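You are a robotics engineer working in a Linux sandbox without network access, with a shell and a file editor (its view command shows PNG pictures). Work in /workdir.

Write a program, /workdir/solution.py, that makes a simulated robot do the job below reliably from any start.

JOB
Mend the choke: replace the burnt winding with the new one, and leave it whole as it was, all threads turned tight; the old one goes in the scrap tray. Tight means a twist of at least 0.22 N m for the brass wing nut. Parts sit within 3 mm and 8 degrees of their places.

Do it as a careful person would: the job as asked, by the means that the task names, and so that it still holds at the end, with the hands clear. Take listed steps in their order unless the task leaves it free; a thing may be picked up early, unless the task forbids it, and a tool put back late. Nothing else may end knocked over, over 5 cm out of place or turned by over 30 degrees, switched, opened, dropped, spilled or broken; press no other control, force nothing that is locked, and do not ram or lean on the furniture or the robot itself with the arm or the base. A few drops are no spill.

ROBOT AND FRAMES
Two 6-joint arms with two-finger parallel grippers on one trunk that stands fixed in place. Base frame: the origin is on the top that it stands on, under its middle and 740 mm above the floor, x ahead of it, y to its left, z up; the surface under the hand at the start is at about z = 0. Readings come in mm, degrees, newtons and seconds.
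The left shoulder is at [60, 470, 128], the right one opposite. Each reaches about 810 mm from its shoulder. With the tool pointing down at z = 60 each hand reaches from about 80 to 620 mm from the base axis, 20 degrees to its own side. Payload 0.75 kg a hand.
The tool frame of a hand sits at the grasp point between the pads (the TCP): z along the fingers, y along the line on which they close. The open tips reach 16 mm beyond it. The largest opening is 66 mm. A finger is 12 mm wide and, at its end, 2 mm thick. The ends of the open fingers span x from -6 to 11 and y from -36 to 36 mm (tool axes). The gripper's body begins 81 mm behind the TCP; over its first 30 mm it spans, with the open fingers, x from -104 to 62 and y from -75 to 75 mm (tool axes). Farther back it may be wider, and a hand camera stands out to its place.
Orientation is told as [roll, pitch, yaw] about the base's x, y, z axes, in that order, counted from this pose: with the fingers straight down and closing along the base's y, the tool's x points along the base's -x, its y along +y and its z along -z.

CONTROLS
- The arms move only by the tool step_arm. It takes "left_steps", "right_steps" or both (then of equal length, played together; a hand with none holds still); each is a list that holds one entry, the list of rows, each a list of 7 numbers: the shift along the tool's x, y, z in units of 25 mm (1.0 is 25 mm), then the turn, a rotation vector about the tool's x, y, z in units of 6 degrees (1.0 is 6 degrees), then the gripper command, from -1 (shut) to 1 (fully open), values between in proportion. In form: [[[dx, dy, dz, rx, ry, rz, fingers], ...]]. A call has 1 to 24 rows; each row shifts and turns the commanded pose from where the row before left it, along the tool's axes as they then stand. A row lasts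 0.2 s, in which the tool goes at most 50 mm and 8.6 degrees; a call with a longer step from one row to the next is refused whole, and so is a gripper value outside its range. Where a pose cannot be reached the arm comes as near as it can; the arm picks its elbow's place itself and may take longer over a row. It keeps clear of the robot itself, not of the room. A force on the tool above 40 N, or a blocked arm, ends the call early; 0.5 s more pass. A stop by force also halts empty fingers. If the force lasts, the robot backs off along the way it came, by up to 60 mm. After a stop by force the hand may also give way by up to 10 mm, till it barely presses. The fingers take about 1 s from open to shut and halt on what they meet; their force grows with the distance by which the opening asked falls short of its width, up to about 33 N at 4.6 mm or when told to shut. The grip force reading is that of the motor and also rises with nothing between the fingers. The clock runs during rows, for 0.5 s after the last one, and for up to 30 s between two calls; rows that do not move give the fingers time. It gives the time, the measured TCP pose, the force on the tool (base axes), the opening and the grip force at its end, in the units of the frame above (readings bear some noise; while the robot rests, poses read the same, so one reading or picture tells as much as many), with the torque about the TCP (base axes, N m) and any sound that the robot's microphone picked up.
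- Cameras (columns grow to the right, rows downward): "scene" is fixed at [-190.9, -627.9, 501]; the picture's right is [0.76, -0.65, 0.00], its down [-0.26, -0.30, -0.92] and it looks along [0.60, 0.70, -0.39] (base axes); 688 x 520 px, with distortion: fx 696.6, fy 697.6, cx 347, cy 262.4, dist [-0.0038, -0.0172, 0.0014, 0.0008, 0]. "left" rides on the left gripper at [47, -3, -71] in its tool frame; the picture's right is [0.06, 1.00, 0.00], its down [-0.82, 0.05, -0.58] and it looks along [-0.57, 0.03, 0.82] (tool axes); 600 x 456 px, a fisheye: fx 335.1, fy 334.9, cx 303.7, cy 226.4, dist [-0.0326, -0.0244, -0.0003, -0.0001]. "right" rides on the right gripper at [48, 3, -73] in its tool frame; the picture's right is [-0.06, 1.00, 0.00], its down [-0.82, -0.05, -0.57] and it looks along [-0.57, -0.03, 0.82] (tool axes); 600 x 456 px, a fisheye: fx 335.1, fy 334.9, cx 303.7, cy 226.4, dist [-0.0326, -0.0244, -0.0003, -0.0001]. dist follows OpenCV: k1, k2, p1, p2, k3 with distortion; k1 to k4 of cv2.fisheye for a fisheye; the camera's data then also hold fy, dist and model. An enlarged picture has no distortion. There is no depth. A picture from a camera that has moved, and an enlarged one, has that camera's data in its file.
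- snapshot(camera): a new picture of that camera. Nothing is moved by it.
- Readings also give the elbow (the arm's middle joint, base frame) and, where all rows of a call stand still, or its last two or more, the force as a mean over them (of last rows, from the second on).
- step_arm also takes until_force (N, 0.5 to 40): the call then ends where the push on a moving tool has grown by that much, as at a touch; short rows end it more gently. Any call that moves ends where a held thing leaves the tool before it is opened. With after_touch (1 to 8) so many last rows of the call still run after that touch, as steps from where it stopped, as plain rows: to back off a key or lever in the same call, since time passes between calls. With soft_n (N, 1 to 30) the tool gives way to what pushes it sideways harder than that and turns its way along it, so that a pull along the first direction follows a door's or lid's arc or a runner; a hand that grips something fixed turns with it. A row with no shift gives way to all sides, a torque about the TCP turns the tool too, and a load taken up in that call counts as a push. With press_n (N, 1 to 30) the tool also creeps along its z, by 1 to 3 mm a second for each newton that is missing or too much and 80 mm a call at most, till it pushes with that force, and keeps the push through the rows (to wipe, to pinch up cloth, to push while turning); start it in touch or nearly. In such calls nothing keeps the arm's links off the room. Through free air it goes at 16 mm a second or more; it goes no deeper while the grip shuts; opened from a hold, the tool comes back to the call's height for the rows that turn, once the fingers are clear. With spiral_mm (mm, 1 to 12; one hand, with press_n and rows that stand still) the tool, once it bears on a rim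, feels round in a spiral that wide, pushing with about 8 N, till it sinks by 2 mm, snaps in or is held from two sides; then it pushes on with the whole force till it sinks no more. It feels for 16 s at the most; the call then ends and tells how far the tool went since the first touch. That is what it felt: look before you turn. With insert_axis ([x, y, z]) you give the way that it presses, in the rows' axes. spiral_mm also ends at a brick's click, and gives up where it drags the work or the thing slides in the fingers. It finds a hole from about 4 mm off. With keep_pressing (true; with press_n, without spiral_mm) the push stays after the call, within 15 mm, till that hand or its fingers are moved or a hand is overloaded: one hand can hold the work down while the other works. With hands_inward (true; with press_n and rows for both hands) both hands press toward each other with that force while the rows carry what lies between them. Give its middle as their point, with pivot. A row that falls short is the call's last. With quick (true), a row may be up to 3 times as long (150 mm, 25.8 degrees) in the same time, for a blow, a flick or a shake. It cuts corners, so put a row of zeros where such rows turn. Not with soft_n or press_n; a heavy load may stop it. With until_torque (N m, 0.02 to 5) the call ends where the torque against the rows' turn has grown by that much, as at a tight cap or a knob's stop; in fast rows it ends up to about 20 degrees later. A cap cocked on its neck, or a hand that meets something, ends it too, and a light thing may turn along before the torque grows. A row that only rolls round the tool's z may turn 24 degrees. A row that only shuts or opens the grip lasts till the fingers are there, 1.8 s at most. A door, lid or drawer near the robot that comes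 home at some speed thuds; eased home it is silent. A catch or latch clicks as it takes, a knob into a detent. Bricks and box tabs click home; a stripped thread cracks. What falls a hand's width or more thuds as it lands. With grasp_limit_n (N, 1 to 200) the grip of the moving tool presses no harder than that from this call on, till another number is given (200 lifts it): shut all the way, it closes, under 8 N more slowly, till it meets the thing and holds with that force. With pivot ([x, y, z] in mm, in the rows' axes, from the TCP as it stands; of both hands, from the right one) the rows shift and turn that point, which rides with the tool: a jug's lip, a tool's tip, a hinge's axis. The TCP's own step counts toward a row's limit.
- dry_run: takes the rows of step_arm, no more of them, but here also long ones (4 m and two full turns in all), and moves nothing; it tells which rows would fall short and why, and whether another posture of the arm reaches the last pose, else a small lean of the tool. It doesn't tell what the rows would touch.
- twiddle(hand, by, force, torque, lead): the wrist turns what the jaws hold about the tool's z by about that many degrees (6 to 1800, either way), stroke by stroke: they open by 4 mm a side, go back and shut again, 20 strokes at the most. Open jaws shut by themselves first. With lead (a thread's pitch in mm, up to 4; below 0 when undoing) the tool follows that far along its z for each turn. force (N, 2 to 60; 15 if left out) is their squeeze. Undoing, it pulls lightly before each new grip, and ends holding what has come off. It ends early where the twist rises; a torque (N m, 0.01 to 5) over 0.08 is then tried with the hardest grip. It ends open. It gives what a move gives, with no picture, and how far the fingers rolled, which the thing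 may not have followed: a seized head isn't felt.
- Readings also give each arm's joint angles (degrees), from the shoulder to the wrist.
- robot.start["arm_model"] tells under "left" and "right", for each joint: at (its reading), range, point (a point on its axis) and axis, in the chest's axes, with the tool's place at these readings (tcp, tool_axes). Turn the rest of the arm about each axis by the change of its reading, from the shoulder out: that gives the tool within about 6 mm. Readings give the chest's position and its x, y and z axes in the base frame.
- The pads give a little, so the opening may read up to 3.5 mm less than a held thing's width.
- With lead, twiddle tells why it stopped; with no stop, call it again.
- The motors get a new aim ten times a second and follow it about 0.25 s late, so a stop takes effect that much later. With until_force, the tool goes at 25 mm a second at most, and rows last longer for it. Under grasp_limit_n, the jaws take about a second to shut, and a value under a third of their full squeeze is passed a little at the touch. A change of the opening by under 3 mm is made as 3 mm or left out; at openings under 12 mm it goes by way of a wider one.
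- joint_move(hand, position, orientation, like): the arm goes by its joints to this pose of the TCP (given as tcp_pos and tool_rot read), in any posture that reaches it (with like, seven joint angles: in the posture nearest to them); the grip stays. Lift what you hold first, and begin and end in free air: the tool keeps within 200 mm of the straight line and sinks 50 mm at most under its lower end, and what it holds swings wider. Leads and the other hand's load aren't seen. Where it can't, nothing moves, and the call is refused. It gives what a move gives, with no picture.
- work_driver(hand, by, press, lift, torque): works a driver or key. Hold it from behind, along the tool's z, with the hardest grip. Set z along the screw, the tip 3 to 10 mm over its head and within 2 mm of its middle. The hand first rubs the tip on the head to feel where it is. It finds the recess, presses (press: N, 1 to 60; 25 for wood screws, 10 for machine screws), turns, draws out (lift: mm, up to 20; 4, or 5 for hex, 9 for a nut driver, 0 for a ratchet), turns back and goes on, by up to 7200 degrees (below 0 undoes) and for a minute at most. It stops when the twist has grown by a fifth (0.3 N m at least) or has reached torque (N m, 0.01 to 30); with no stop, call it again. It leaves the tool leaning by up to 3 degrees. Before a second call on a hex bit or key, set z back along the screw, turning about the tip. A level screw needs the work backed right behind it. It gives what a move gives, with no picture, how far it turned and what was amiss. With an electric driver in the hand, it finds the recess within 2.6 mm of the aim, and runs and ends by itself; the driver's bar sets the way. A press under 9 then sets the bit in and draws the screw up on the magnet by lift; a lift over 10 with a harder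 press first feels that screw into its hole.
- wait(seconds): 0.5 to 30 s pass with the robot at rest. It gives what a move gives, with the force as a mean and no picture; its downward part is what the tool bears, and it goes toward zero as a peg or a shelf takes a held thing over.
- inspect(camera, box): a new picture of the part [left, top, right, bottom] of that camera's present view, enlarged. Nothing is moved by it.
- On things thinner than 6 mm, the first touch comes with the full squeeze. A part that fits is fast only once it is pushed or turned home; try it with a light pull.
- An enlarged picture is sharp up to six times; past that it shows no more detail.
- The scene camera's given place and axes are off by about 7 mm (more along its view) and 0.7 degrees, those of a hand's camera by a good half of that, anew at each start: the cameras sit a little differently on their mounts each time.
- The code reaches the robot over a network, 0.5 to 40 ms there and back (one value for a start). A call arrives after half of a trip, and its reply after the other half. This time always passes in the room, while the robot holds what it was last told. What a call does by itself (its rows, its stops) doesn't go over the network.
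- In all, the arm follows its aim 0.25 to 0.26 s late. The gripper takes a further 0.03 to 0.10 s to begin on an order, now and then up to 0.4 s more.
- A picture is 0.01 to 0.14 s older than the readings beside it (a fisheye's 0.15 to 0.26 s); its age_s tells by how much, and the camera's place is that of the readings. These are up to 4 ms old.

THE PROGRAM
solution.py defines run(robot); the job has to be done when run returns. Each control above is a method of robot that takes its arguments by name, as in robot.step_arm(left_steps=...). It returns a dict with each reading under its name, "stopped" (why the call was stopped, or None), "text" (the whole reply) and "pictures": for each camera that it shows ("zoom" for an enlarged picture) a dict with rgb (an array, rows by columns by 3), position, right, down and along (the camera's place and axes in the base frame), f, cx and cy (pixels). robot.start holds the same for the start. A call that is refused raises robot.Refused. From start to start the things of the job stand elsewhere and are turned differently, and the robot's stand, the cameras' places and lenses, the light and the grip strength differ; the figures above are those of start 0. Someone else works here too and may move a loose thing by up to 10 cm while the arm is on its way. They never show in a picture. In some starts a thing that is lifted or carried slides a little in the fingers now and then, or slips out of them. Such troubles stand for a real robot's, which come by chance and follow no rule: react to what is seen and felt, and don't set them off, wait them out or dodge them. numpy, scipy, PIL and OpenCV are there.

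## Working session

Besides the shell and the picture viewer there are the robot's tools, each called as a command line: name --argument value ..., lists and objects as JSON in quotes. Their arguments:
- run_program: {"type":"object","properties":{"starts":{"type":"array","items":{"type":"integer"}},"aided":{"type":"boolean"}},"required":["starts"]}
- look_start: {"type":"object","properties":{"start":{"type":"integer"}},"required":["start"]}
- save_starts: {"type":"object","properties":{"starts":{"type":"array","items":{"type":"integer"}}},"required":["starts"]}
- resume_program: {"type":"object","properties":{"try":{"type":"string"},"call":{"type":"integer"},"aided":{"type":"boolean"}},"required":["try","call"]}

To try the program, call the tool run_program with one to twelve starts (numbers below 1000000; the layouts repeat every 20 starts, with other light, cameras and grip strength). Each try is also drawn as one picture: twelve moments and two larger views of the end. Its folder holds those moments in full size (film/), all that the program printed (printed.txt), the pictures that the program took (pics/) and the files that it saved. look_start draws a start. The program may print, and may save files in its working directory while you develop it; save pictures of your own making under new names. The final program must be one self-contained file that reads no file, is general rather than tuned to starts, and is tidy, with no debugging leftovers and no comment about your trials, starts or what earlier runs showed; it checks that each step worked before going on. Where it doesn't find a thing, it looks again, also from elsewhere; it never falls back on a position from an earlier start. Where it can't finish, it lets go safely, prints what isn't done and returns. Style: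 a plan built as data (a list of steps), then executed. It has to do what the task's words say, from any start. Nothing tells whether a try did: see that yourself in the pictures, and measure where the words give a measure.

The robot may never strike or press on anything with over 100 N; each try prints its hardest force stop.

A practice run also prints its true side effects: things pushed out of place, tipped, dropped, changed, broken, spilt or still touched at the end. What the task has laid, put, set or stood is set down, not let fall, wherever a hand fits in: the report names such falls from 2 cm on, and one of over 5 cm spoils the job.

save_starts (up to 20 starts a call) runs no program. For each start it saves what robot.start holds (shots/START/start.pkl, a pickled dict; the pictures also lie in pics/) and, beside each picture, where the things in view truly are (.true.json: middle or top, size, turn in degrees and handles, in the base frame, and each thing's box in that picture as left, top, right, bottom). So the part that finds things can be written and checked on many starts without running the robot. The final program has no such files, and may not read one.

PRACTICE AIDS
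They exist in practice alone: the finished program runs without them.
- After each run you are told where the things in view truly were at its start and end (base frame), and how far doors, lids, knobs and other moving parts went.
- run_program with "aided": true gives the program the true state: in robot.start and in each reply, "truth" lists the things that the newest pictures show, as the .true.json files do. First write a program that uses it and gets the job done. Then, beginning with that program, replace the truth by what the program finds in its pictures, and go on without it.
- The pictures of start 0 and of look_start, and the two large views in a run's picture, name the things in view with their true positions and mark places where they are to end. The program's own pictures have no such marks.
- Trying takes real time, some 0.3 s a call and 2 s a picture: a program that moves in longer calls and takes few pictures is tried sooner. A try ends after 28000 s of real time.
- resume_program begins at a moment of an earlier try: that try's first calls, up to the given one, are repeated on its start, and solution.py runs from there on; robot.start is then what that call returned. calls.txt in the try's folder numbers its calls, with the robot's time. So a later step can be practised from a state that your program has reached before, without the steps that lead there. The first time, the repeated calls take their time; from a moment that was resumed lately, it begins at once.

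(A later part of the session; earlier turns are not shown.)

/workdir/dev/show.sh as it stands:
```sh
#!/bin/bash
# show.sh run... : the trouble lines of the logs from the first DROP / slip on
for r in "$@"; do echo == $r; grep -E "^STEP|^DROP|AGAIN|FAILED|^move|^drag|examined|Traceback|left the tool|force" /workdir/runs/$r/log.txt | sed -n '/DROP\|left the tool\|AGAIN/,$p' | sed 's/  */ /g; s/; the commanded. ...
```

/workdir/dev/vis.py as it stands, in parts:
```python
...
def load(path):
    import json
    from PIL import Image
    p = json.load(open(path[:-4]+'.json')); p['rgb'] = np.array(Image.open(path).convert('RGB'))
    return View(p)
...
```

run_program --starts '[32,50,52,53,54,64,66,67,68,69,70,71]' --aided true

```text
start 32: the program ran to its end; ended at 1443 s after 926 calls; force stops 0; side effects: none; picture: runs/024_start32/film.png
truly, at the start (base frame, mm): winding middle [370.0, 22.0, 49.0], turned -90.0 degrees; winding middle [418.0, 120.0, 23.0], turned 171.0 degrees; winding middle [370.0, -82.0, 49.0], turned -90.0 degrees; laminated iron yoke middle [370.0, -30.0, 85.0], turned -90.0 degrees; clamp bar middle [370.0, -30.0, 101.0], turned -90.0 degrees; white insulating bush middle [370.0, 56.0, 109.0], turned -90.0 degrees; white insulating bush middle [370.0, -116.0, 109.0], turned -90.0 degrees; brass wing nut middle [370.0, 56.0, 124.0], turned -90.0 degrees; brass wing nut middle [370.0, -116.0, 124.0], turned -90.0 degrees; burnt winding middle [370.0, -30.0, 49.0], turned -90.0 degrees; scrap tray top [430.0, -300.0, 4.0], turned -90.0 degrees; choke core middle [370.0, -30.0, 64.0], turned -90.0 degrees; scrap tray middle [430.0, -300.0, 16.0], turned -90.0 degrees
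truly, at the end (base frame, mm): winding middle [369.0, 23.0, 49.0], turned -90.0 degrees; winding middle [370.0, -29.0, 49.0], turned -90.0 degrees; winding middle [369.0, -81.0, 49.0], turned -90.0 degrees; laminated iron yoke middle [369.0, -29.0, 85.0], turned -90.0 degrees; clamp bar middle [369.0, -29.0, 100.0], turned -90.0 degrees; white insulating bush middle [369.0, 56.0, 109.0], turned -89.0 degrees; white insulating bush middle [370.0, -116.0, 109.0], turned -116.0 degrees; brass wing nut middle [369.0, 57.0, 124.0], turned -162.0 degrees; brass wing nut middle [370.0, -115.0, 124.0], turned -177.0 degrees; burnt winding middle [431.0, -299.0, 27.0], turned -90.0 degrees; scrap tray top [430.0, -300.0, 4.0], turned -90.0 degrees; scrap tray middle [430.0, -300.0, 16.0], turned -90.0 degrees; choke core middle [369.0, -29.0, 64.0], turned -90.0 degrees
The choke is mended.

start 50: the program ran to its end; ended at 1441 s after 941 calls; force stops 0; side effects: none; picture: runs/024_start50/film.png
truly, at the start (base frame, mm): winding middle [320.0, 72.0, 49.0], turned -90.0 degrees; winding middle [508.0, 230.0, 23.0], turned -96.0 degrees; winding middle [320.0, -32.0, 49.0], turned -90.0 degrees; laminated iron yoke middle [320.0, 20.0, 85.0], turned -90.0 degrees; clamp bar middle [320.0, 20.0, 101.0], turned -90.0 degrees; white insulating bush middle [320.0, 106.0, 109.0], turned -90.0 degrees; white insulating bush middle [320.0, -66.0, 109.0], turned -90.0 degrees; brass wing nut middle [320.0, 106.0, 124.0], turned -90.0 degrees; brass wing nut middle [320.0, -66.0, 124.0], turned -90.0 degrees; burnt winding middle [320.0, 20.0, 49.0], turned -90.0 degrees; scrap tray top [380.0, -250.0, 4.0], turned -90.0 degrees; choke core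 middle [320.0, 20.0, 64.0], turned -90.0 degrees; scrap tray middle [380.0, -250.0, 16.0], turned -90.0 degrees
truly, at the end (base frame, mm): winding middle [320.0, 71.0, 49.0], turned -90.0 degrees; winding middle [320.0, 20.0, 49.0], turned -90.0 degrees; winding middle [319.0, -33.0, 49.0], turned -90.0 degrees; laminated iron yoke middle [320.0, 19.0, 85.0], turned -90.0 degrees; clamp bar middle [319.0, 20.0, 100.0], turned -90.0 degrees; white insulating bush middle [320.0, 105.0, 109.0], turned -90.0 degrees; white insulating bush middle [319.0, -66.0, 109.0], turned -90.0 degrees; brass wing nut middle [320.0, 105.0, 124.0], turned -166.0 degrees; brass wing nut middle [319.0, -67.0, 124.0], turned -176.0 degrees; burnt winding middle [380.0, -251.0, 27.0], turned -90.0 degrees; scrap tray top [380.0, -250.0, 4.0], turned -90.0 degrees; scrap tray middle [380.0, -250.0, 16.0], turned -90.0 degrees; choke core middle [319.0, 19.0, 64.0], turned -90.0 degrees
The choke is mended.

start 52: the program ran to its end; ended at 1525 s after 1028 calls; force stops 0; side effects: none; picture: runs/024_start52/film.png
truly, at the start (base frame, mm): winding middle [370.0, 22.0, 49.0], turned -90.0 degrees; winding middle [418.0, 120.0, 23.0], turned 171.0 degrees; winding middle [370.0, -82.0, 49.0], turned -90.0 degrees; laminated iron yoke middle [370.0, -30.0, 85.0], turned -90.0 degrees; clamp bar middle [370.0, -30.0, 101.0], turned -90.0 degrees; white insulating bush middle [370.0, 56.0, 109.0], turned -90.0 degrees; white insulating bush middle [370.0, -116.0, 109.0], turned -90.0 degrees; brass wing nut middle [370.0, 56.0, 124.0], turned -90.0 degrees; brass wing nut middle [370.0, -116.0, 124.0], turned -90.0 degrees; burnt winding middle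 [370.0, -30.0, 49.0], turned -90.0 degrees; scrap tray top [430.0, -300.0, 4.0], turned -90.0 degrees; choke core middle [370.0, -30.0, 64.0], turned -90.0 degrees; scrap tray middle [430.0, -300.0, 16.0], turned -90.0 degrees
truly, at the end (base frame, mm): winding middle [368.0, 23.0, 49.0], turned -90.0 degrees; winding middle [368.0, -29.0, 49.0], turned -90.0 degrees; winding middle [368.0, -81.0, 49.0], turned -90.0 degrees; laminated iron yoke middle [368.0, -29.0, 85.0], turned -90.0 degrees; clamp bar middle [368.0, -28.0, 100.0], turned -90.0 degrees; white insulating bush middle [367.0, 57.0, 109.0], turned -89.0 degrees; white insulating bush middle [369.0, -115.0, 109.0], turned -94.0 degrees; brass wing nut middle [367.0, 57.0, 124.0], turned 162.0 degrees; brass wing nut middle [369.0, -115.0, 124.0], turned -158.0 degrees; burnt winding middle [428.0, -300.0, 27.0], turned -90.0 degrees; scrap tray top [430.0, -300.0, 4.0], turned -90.0 degrees; scrap tray middle [430.0, -300.0, 16.0], turned -90.0 degrees; choke core middle [368.0, -29.0, 64.0], turned -90.0 degrees
The choke is mended.

start 53: the program ran to its end; ended at 1035 s after 698 calls; force stops 0; side effects: none; picture: runs/024_start53/film.png
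truly, at the start (base frame, mm): winding middle [370.0, 122.0, 49.0], turned -90.0 degrees; winding middle [537.0, 67.0, 23.0], turned 11.0 degrees; winding middle [370.0, 18.0, 49.0], turned -90.0 degrees; laminated iron yoke middle [370.0, 70.0, 85.0], turned -90.0 degrees; clamp bar middle [370.0, 70.0, 101.0], turned -90.0 degrees; white insulating bush middle [370.0, 156.0, 109.0], turned -90.0 degrees; white insulating bush middle [370.0, -16.0, 109.0], turned -90.0 degrees; brass wing nut middle [370.0, 156.0, 124.0], turned -90.0 degrees; brass wing nut middle [370.0, -16.0, 124.0], turned -90.0 degrees; burnt winding middle [370.0, 70.0, 49.0], turned -90.0 degrees; scrap tray top [430.0, -200.0, 4.0], turned -90.0 degrees; choke core middle [370.0, 70.0, 64.0], turned -90.0 degrees; scrap tray middle [430.0, -200.0, 16.0], turned -90.0 degrees
truly, at the end (base frame, mm): winding middle [370.0, 122.0, 49.0], turned -90.0 degrees; winding middle [370.0, 69.0, 49.0], turned -90.0 degrees; winding middle [370.0, 18.0, 49.0], turned -90.0 degrees; laminated iron yoke middle [370.0, 70.0, 85.0], turned -90.0 degrees; clamp bar middle [370.0, 69.0, 101.0], turned -90.0 degrees; white insulating bush middle [371.0, 155.0, 110.0], turned -88.0 degrees; white insulating bush middle [371.0, -17.0, 110.0], turned -90.0 degrees; brass wing nut middle [370.0, 156.0, 126.0], turned -89.0 degrees; brass wing nut middle [370.0, -16.0, 130.0], turned -90.0 degrees; burnt winding middle [431.0, -199.0, 27.0], turned -90.0 degrees; scrap tray top [430.0, -200.0, 4.0], turned -90.0 degrees; scrap tray middle [430.0, -200.0, 16.0], turned -90.0 degrees; choke core middle [370.0, 70.0, 64.0], turned -90.0 degrees; cream pole wedge middle [404.0, -735.0, 34.0], turned 2.0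 degrees
Stopped: the right hand finds no way.  Not done: run_down right nut, snug right nut, tighten left nut, tighten right nut, tighten left nut, clear

start 54: the program ran to its end; ended at 1467 s after 990 calls; force stops 0; side effects: none; picture: runs/024_start54/film.png
truly, at the start (base frame, mm): winding middle [320.0, 72.0, 49.0], turned -90.0 degrees; winding middle [457.0, 173.0, 23.0], turned -73.0 degrees; winding middle [320.0, -32.0, 49.0], turned -90.0 degrees; laminated iron yoke middle [320.0, 20.0, 85.0], turned -90.0 degrees; clamp bar middle [320.0, 20.0, 101.0], turned -90.0 degrees; white insulating bush middle [320.0, 106.0, 109.0], turned -90.0 degrees; white insulating bush middle [320.0, -66.0, 109.0], turned -90.0 degrees; brass wing nut middle [320.0, 106.0, 124.0], turned -90.0 degrees; brass wing nut middle [320.0, -66.0, 124.0], turned -90.0 degrees; burnt winding middle [320.0, 20.0, 49.0], turned -90.0 degrees; scrap tray top [380.0, -250.0, 4.0], turned -90.0 degrees; choke core middle [320.0, 20.0, 64.0], turned -90.0 degrees; scrap tray middle [380.0, -250.0, 16.0], turned -90.0 degrees
truly, at the end (base frame, mm): winding middle [320.0, 72.0, 49.0], turned -90.0 degrees; winding middle [320.0, 20.0, 49.0], turned -90.0 degrees; winding middle [320.0, -32.0, 49.0], turned -90.0 degrees; laminated iron yoke middle [320.0, 19.0, 85.0], turned -90.0 degrees; clamp bar middle [320.0, 19.0, 100.0], turned -90.0 degrees; white insulating bush middle [320.0, 105.0, 109.0], turned -90.0 degrees; white insulating bush middle [319.0, -66.0, 109.0], turned -90.0 degrees; brass wing nut middle [320.0, 106.0, 124.0], turned 162.0 degrees; brass wing nut middle [320.0, -66.0, 124.0], turned -122.0 degrees; burnt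 winding middle [381.0, -251.0, 27.0], turned -90.0 degrees; scrap tray top [380.0, -250.0, 4.0], turned -90.0 degrees; scrap tray middle [380.0, -250.0, 16.0], turned -90.0 degrees; choke core middle [320.0, 20.0, 64.0], turned -90.0 degrees
The choke is mended.

start 64: the program ran to its end; ended at 1412 s after 945 calls; force stops 0; side effects: none; picture: runs/024_start64/film.png
truly, at the start (base frame, mm): winding middle [370.0, 122.0, 49.0], turned -90.0 degrees; winding middle [477.0, 216.0, 23.0], turned -171.0 degrees; winding middle [370.0, 18.0, 49.0], turned -90.0 degrees; laminated iron yoke middle [370.0, 70.0, 85.0], turned -90.0 degrees; clamp bar middle [370.0, 70.0, 101.0], turned -90.0 degrees; white insulating bush middle [370.0, 156.0, 109.0], turned -90.0 degrees; white insulating bush middle [370.0, -16.0, 109.0], turned -90.0 degrees; brass wing nut middle [370.0, 156.0, 124.0], turned -90.0 degrees; brass wing nut middle [370.0, -16.0, 124.0], turned -90.0 degrees; burnt winding middle [370.0, 70.0, 49.0], turned -90.0 degrees; scrap tray top [430.0, -200.0, 4.0], turned -90.0 degrees; choke core middle [370.0, 70.0, 64.0], turned -90.0 degrees; scrap tray middle [430.0, -200.0, 16.0], turned -90.0 degrees
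truly, at the end (base frame, mm): winding middle [369.0, 121.0, 49.0], turned -90.0 degrees; winding middle [369.0, 69.0, 49.0], turned 90.0 degrees; winding middle [369.0, 17.0, 49.0], turned -90.0 degrees; laminated iron yoke middle [369.0, 70.0, 85.0], turned -90.0 degrees; clamp bar middle [369.0, 69.0, 100.0], turned -90.0 degrees; white insulating bush middle [369.0, 155.0, 109.0], turned -115.0 degrees; white insulating bush middle [369.0, -17.0, 109.0], turned -91.0 degrees; brass wing nut middle [369.0, 155.0, 124.0], turned -142.0 degrees; brass wing nut middle [368.0, -17.0, 124.0], turned -13.0 degrees; burnt winding middle [430.0, -200.0, 27.0], turned -90.0 degrees; scrap tray top [430.0, -200.0, 4.0], turned -90.0 degrees; scrap tray middle [430.0, -200.0, 16.0], turned -90.0 degrees; choke core middle [369.0, 69.0, 64.0], turned -90.0 degrees; cream pole wedge middle [404.0, -735.0, 34.0], turned 2.0 degrees
The choke is mended.

start 66: the program ran to its end; ended at 1445 s after 932 calls; force stops 0; side effects: none; picture: runs/024_start66/film.png
truly, at the start (base frame, mm): winding middle [370.0, 122.0, 49.0], turned -90.0 degrees; winding middle [495.0, 266.0, 23.0], turned -100.0 degrees; winding middle [370.0, 18.0, 49.0], turned -90.0 degrees; laminated iron yoke middle [370.0, 70.0, 85.0], turned -90.0 degrees; clamp bar middle [370.0, 70.0, 101.0], turned -90.0 degrees; white insulating bush middle [370.0, 156.0, 109.0], turned -90.0 degrees; white insulating bush middle [370.0, -16.0, 109.0], turned -90.0 degrees; brass wing nut middle [370.0, 156.0, 124.0], turned -90.0 degrees; brass wing nut middle [370.0, -16.0, 124.0], turned -90.0 degrees; burnt winding middle [370.0, 70.0, 49.0], turned -90.0 degrees; scrap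 tray top [430.0, -200.0, 4.0], turned -90.0 degrees; choke core middle [370.0, 70.0, 64.0], turned -90.0 degrees; scrap tray middle [430.0, -200.0, 16.0], turned -90.0 degrees
truly, at the end (base frame, mm): winding middle [370.0, 122.0, 49.0], turned -90.0 degrees; winding middle [370.0, 70.0, 49.0], turned -90.0 degrees; winding middle [371.0, 18.0, 49.0], turned -90.0 degrees; laminated iron yoke middle [371.0, 70.0, 85.0], turned -90.0 degrees; clamp bar middle [370.0, 69.0, 100.0], turned -90.0 degrees; white insulating bush middle [370.0, 155.0, 109.0], turned -90.0 degrees; white insulating bush middle [371.0, -16.0, 109.0], turned -66.0 degrees; brass wing nut middle [370.0, 156.0, 124.0], turned 168.0 degrees; brass wing nut middle [371.0, -16.0, 124.0], turned -121.0 degrees; burnt winding middle [430.0, -198.0, 27.0], turned -90.0 degrees; scrap tray top [430.0, -200.0, 4.0], turned -90.0 degrees; scrap tray middle [430.0, -200.0, 16.0], turned -90.0 degrees; choke core middle [371.0, 70.0, 64.0], turned -90.0 degrees; cream pole wedge middle [404.0, -735.0, 34.0], turned 2.0 degrees
The choke is mended.

start 67: the program ran to its end; ended at 1490 s after 979 calls; force stops 0; side effects: none; picture: runs/024_start67/film.png
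truly, at the start (base frame, mm): winding middle [370.0, 122.0, 49.0], turned -90.0 degrees; winding middle [411.0, 247.0, 23.0], turned -162.0 degrees; winding middle [370.0, 18.0, 49.0], turned -90.0 degrees; laminated iron yoke middle [370.0, 70.0, 85.0], turned -90.0 degrees; clamp bar middle [370.0, 70.0, 101.0], turned -90.0 degrees; white insulating bush middle [370.0, 156.0, 109.0], turned -90.0 degrees; white insulating bush middle [370.0, -16.0, 109.0], turned -90.0 degrees; brass wing nut middle [370.0, 156.0, 124.0], turned -90.0 degrees; brass wing nut middle [370.0, -16.0, 124.0], turned -90.0 degrees; burnt winding middle [370.0, 70.0, 49.0], turned -90.0 degrees; scrap tray top [430.0, -200.0, 4.0], turned -90.0 degrees; choke core middle [370.0, 70.0, 64.0], turned -90.0 degrees; scrap tray middle [430.0, -200.0, 16.0], turned -90.0 degrees
truly, at the end (base frame, mm): winding middle [368.0, 120.0, 49.0], turned -91.0 degrees; winding middle [368.0, 68.0, 49.0], turned -91.0 degrees; winding middle [367.0, 16.0, 49.0], turned -91.0 degrees; laminated iron yoke middle [368.0, 68.0, 85.0], turned -91.0 degrees; clamp bar middle [368.0, 68.0, 100.0], turned -91.0 degrees; white insulating bush middle [369.0, 154.0, 109.0], turned -90.0 degrees; white insulating bush middle [367.0, -18.0, 109.0], turned -68.0 degrees; brass wing nut middle [369.0, 154.0, 124.0], turned -148.0 degrees; brass wing nut middle [367.0, -18.0, 124.0], turned -140.0 degrees; burnt winding middle [430.0, -200.0, 27.0], turned -90.0 degrees; scrap tray top [430.0, -200.0, 4.0], turned -90.0 degrees; scrap tray middle [430.0, -200.0, 16.0], turned -90.0 degrees; choke core middle [368.0, 68.0, 64.0], turned -91.0 degrees; cream pole wedge middle [404.0, -735.0, 34.0], turned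 2.0 degrees
The choke is mended.

start 68: the program ran to its end; ended at 1391 s after 935 calls; force stops 0; side effects: none; picture: runs/024_start68/film.png
truly, at the start (base frame, mm): winding middle [370.0, 122.0, 49.0], turned -90.0 degrees; winding middle [488.0, 147.0, 23.0], turned 10.0 degrees; winding middle [370.0, 18.0, 49.0], turned -90.0 degrees; laminated iron yoke middle [370.0, 70.0, 85.0], turned -90.0 degrees; clamp bar middle [370.0, 70.0, 101.0], turned -90.0 degrees; white insulating bush middle [370.0, 156.0, 109.0], turned -90.0 degrees; white insulating bush middle [370.0, -16.0, 109.0], turned -90.0 degrees; brass wing nut middle [370.0, 156.0, 124.0], turned -90.0 degrees; brass wing nut middle [370.0, -16.0, 124.0], turned -90.0 degrees; burnt winding middle [370.0, 70.0, 49.0], turned -90.0 degrees; scrap tray top [430.0, -200.0, 4.0], turned -90.0 degrees; choke core middle [370.0, 70.0, 64.0], turned -90.0 degrees; scrap tray middle [430.0, -200.0, 16.0], turned -90.0 degrees
truly, at the end (base frame, mm): winding middle [368.0, 123.0, 49.0], turned -89.0 degrees; winding middle [368.0, 70.0, 49.0], turned 91.0 degrees; winding middle [369.0, 19.0, 49.0], turned -89.0 degrees; laminated iron yoke middle [369.0, 71.0, 85.0], turned -89.0 degrees; clamp bar middle [369.0, 70.0, 100.0], turned -89.0 degrees; white insulating bush middle [368.0, 156.0, 109.0], turned -89.0 degrees; white insulating bush middle [369.0, -16.0, 109.0], turned -88.0 degrees; brass wing nut middle [368.0, 157.0, 124.0], turned 166.0 degrees; brass wing nut middle [370.0, -15.0, 124.0], turned 179.0 degrees; burnt winding middle [431.0, -199.0, 27.0], turned -90.0 degrees; scrap tray top [430.0, -200.0, 4.0], turned -90.0 degrees; scrap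 tray middle [430.0, -200.0, 16.0], turned -90.0 degrees; choke core middle [369.0, 71.0, 64.0], turned -89.0 degrees; cream pole wedge middle [404.0, -735.0, 34.0], turned 2.0 degrees
The choke is mended.

start 69: the program ran to its end; ended at 1485 s after 987 calls; force stops 0; side effects: none; picture: runs/024_start69/film.png
truly, at the start (base frame, mm): winding middle [370.0, 122.0, 49.0], turned -90.0 degrees; winding middle [510.0, 155.0, 23.0], turned 92.0 degrees; winding middle [370.0, 18.0, 49.0], turned -90.0 degrees; laminated iron yoke middle [370.0, 70.0, 85.0], turned -90.0 degrees; clamp bar middle [370.0, 70.0, 101.0], turned -90.0 degrees; white insulating bush middle [370.0, 156.0, 109.0], turned -90.0 degrees; white insulating bush middle [370.0, -16.0, 109.0], turned -90.0 degrees; brass wing nut middle [370.0, 156.0, 124.0], turned -90.0 degrees; brass wing nut middle [370.0, -16.0, 124.0], turned -90.0 degrees; burnt winding middle [370.0, 70.0, 49.0], turned -90.0 degrees; scrap tray top [430.0, -200.0, 4.0], turned -90.0 degrees; choke core middle [370.0, 70.0, 64.0], turned -90.0 degrees; scrap tray middle [430.0, -200.0, 16.0], turned -90.0 degrees
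truly, at the end (base frame, mm): winding middle [370.0, 121.0, 49.0], turned -90.0 degrees; winding middle [369.0, 70.0, 49.0], turned 89.0 degrees; winding middle [369.0, 17.0, 49.0], turned -90.0 degrees; laminated iron yoke middle [370.0, 69.0, 85.0], turned 90.0 degrees; clamp bar middle [369.0, 69.0, 100.0], turned -90.0 degrees; white insulating bush middle [370.0, 155.0, 109.0], turned -90.0 degrees; white insulating bush middle [369.0, -16.0, 109.0], turned -100.0 degrees; brass wing nut middle [370.0, 155.0, 124.0], turned 165.0 degrees; brass wing nut middle [369.0, -17.0, 124.0], turned 47.0 degrees; burnt winding middle [429.0, -206.0, 27.0], turned -90.0 degrees; scrap tray top [430.0, -200.0, 4.0], turned -90.0 degrees; scrap tray middle [430.0, -200.0, 16.0], turned -90.0 degrees; choke core middle [369.0, 69.0, 64.0], turned -90.0 degrees; cream pole wedge middle [404.0, -735.0, 34.0], turned 2.0 degrees
The choke is mended.

start 70: the program ran to its end; ended at 1400 s after 919 calls; force stops 0; side effects: none; picture: runs/024_start70/film.png
truly, at the start (base frame, mm): winding middle [320.0, 72.0, 49.0], turned -90.0 degrees; winding middle [508.0, 230.0, 23.0], turned -96.0 degrees; winding middle [320.0, -32.0, 49.0], turned -90.0 degrees; laminated iron yoke middle [320.0, 20.0, 85.0], turned -90.0 degrees; clamp bar middle [320.0, 20.0, 101.0], turned -90.0 degrees; white insulating bush middle [320.0, 106.0, 109.0], turned -90.0 degrees; white insulating bush middle [320.0, -66.0, 109.0], turned -90.0 degrees; brass wing nut middle [320.0, 106.0, 124.0], turned -90.0 degrees; brass wing nut middle [320.0, -66.0, 124.0], turned -90.0 degrees; burnt winding middle [320.0, 20.0, 49.0], turned -90.0 degrees; scrap tray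 top [380.0, -250.0, 4.0], turned -90.0 degrees; choke core middle [320.0, 20.0, 64.0], turned -90.0 degrees; scrap tray middle [380.0, -250.0, 16.0], turned -90.0 degrees
truly, at the end (base frame, mm): winding middle [320.0, 72.0, 49.0], turned -90.0 degrees; winding middle [319.0, 19.0, 49.0], turned -90.0 degrees; winding middle [319.0, -32.0, 49.0], turned -90.0 degrees; laminated iron yoke middle [320.0, 20.0, 85.0], turned -90.0 degrees; clamp bar middle [319.0, 19.0, 100.0], turned -90.0 degrees; white insulating bush middle [319.0, 106.0, 109.0], turned -86.0 degrees; white insulating bush middle [319.0, -66.0, 109.0], turned -93.0 degrees; brass wing nut middle [320.0, 106.0, 124.0], turned 161.0 degrees; brass wing nut middle [319.0, -66.0, 124.0], turned 94.0 degrees; burnt winding middle [379.0, -249.0, 27.0], turned -90.0 degrees; scrap tray top [380.0, -250.0, 4.0], turned -90.0 degrees; scrap tray middle [380.0, -250.0, 16.0], turned -90.0 degrees; choke core middle [319.0, 20.0, 64.0], turned -90.0 degrees
The choke is mended.

start 71: the program ran to its end; ended at 1414 s after 927 calls; force stops 0; side effects: none; picture: runs/024_start71/film.png
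truly, at the start (base frame, mm): winding middle [370.0, 122.0, 49.0], turned -90.0 degrees; winding middle [284.0, 291.0, 23.0], turned 91.0 degrees; winding middle [370.0, 18.0, 49.0], turned -90.0 degrees; laminated iron yoke middle [370.0, 70.0, 85.0], turned -90.0 degrees; clamp bar middle [370.0, 70.0, 101.0], turned -90.0 degrees; white insulating bush middle [370.0, 156.0, 109.0], turned -90.0 degrees; white insulating bush middle [370.0, -16.0, 109.0], turned -90.0 degrees; brass wing nut middle [370.0, 156.0, 124.0], turned -90.0 degrees; brass wing nut middle [370.0, -16.0, 124.0], turned -90.0 degrees; burnt winding middle [370.0, 70.0, 49.0], turned -90.0 degrees; scrap tray top [430.0, -200.0, 4.0], turned -90.0 degrees; choke core middle [370.0, 70.0, 64.0], turned -90.0 degrees; scrap tray middle [430.0, -200.0, 16.0], turned -90.0 degrees
truly, at the end (base frame, mm): winding middle [369.0, 122.0, 49.0], turned -90.0 degrees; winding middle [370.0, 70.0, 49.0], turned 90.0 degrees; winding middle [370.0, 18.0, 49.0], turned -90.0 degrees; laminated iron yoke middle [370.0, 70.0, 85.0], turned -90.0 degrees; clamp bar middle [369.0, 70.0, 100.0], turned -90.0 degrees; white insulating bush middle [369.0, 156.0, 109.0], turned -90.0 degrees; white insulating bush middle [370.0, -16.0, 109.0], turned -90.0 degrees; brass wing nut middle [369.0, 156.0, 124.0], turned -160.0 degrees; brass wing nut middle [370.0, -16.0, 124.0], turned 44.0 degrees; burnt winding middle [431.0, -205.0, 27.0], turned -90.0 degrees; scrap tray top [430.0, -200.0, 4.0], turned -90.0 degrees; scrap tray middle [430.0, -200.0, 16.0], turned -90.0 degrees; choke core middle [369.0, 70.0, 64.0], turned -90.0 degrees; cream pole wedge middle [404.0, -735.0, 34.0], turned 2.0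 degrees
The choke is mended.
```

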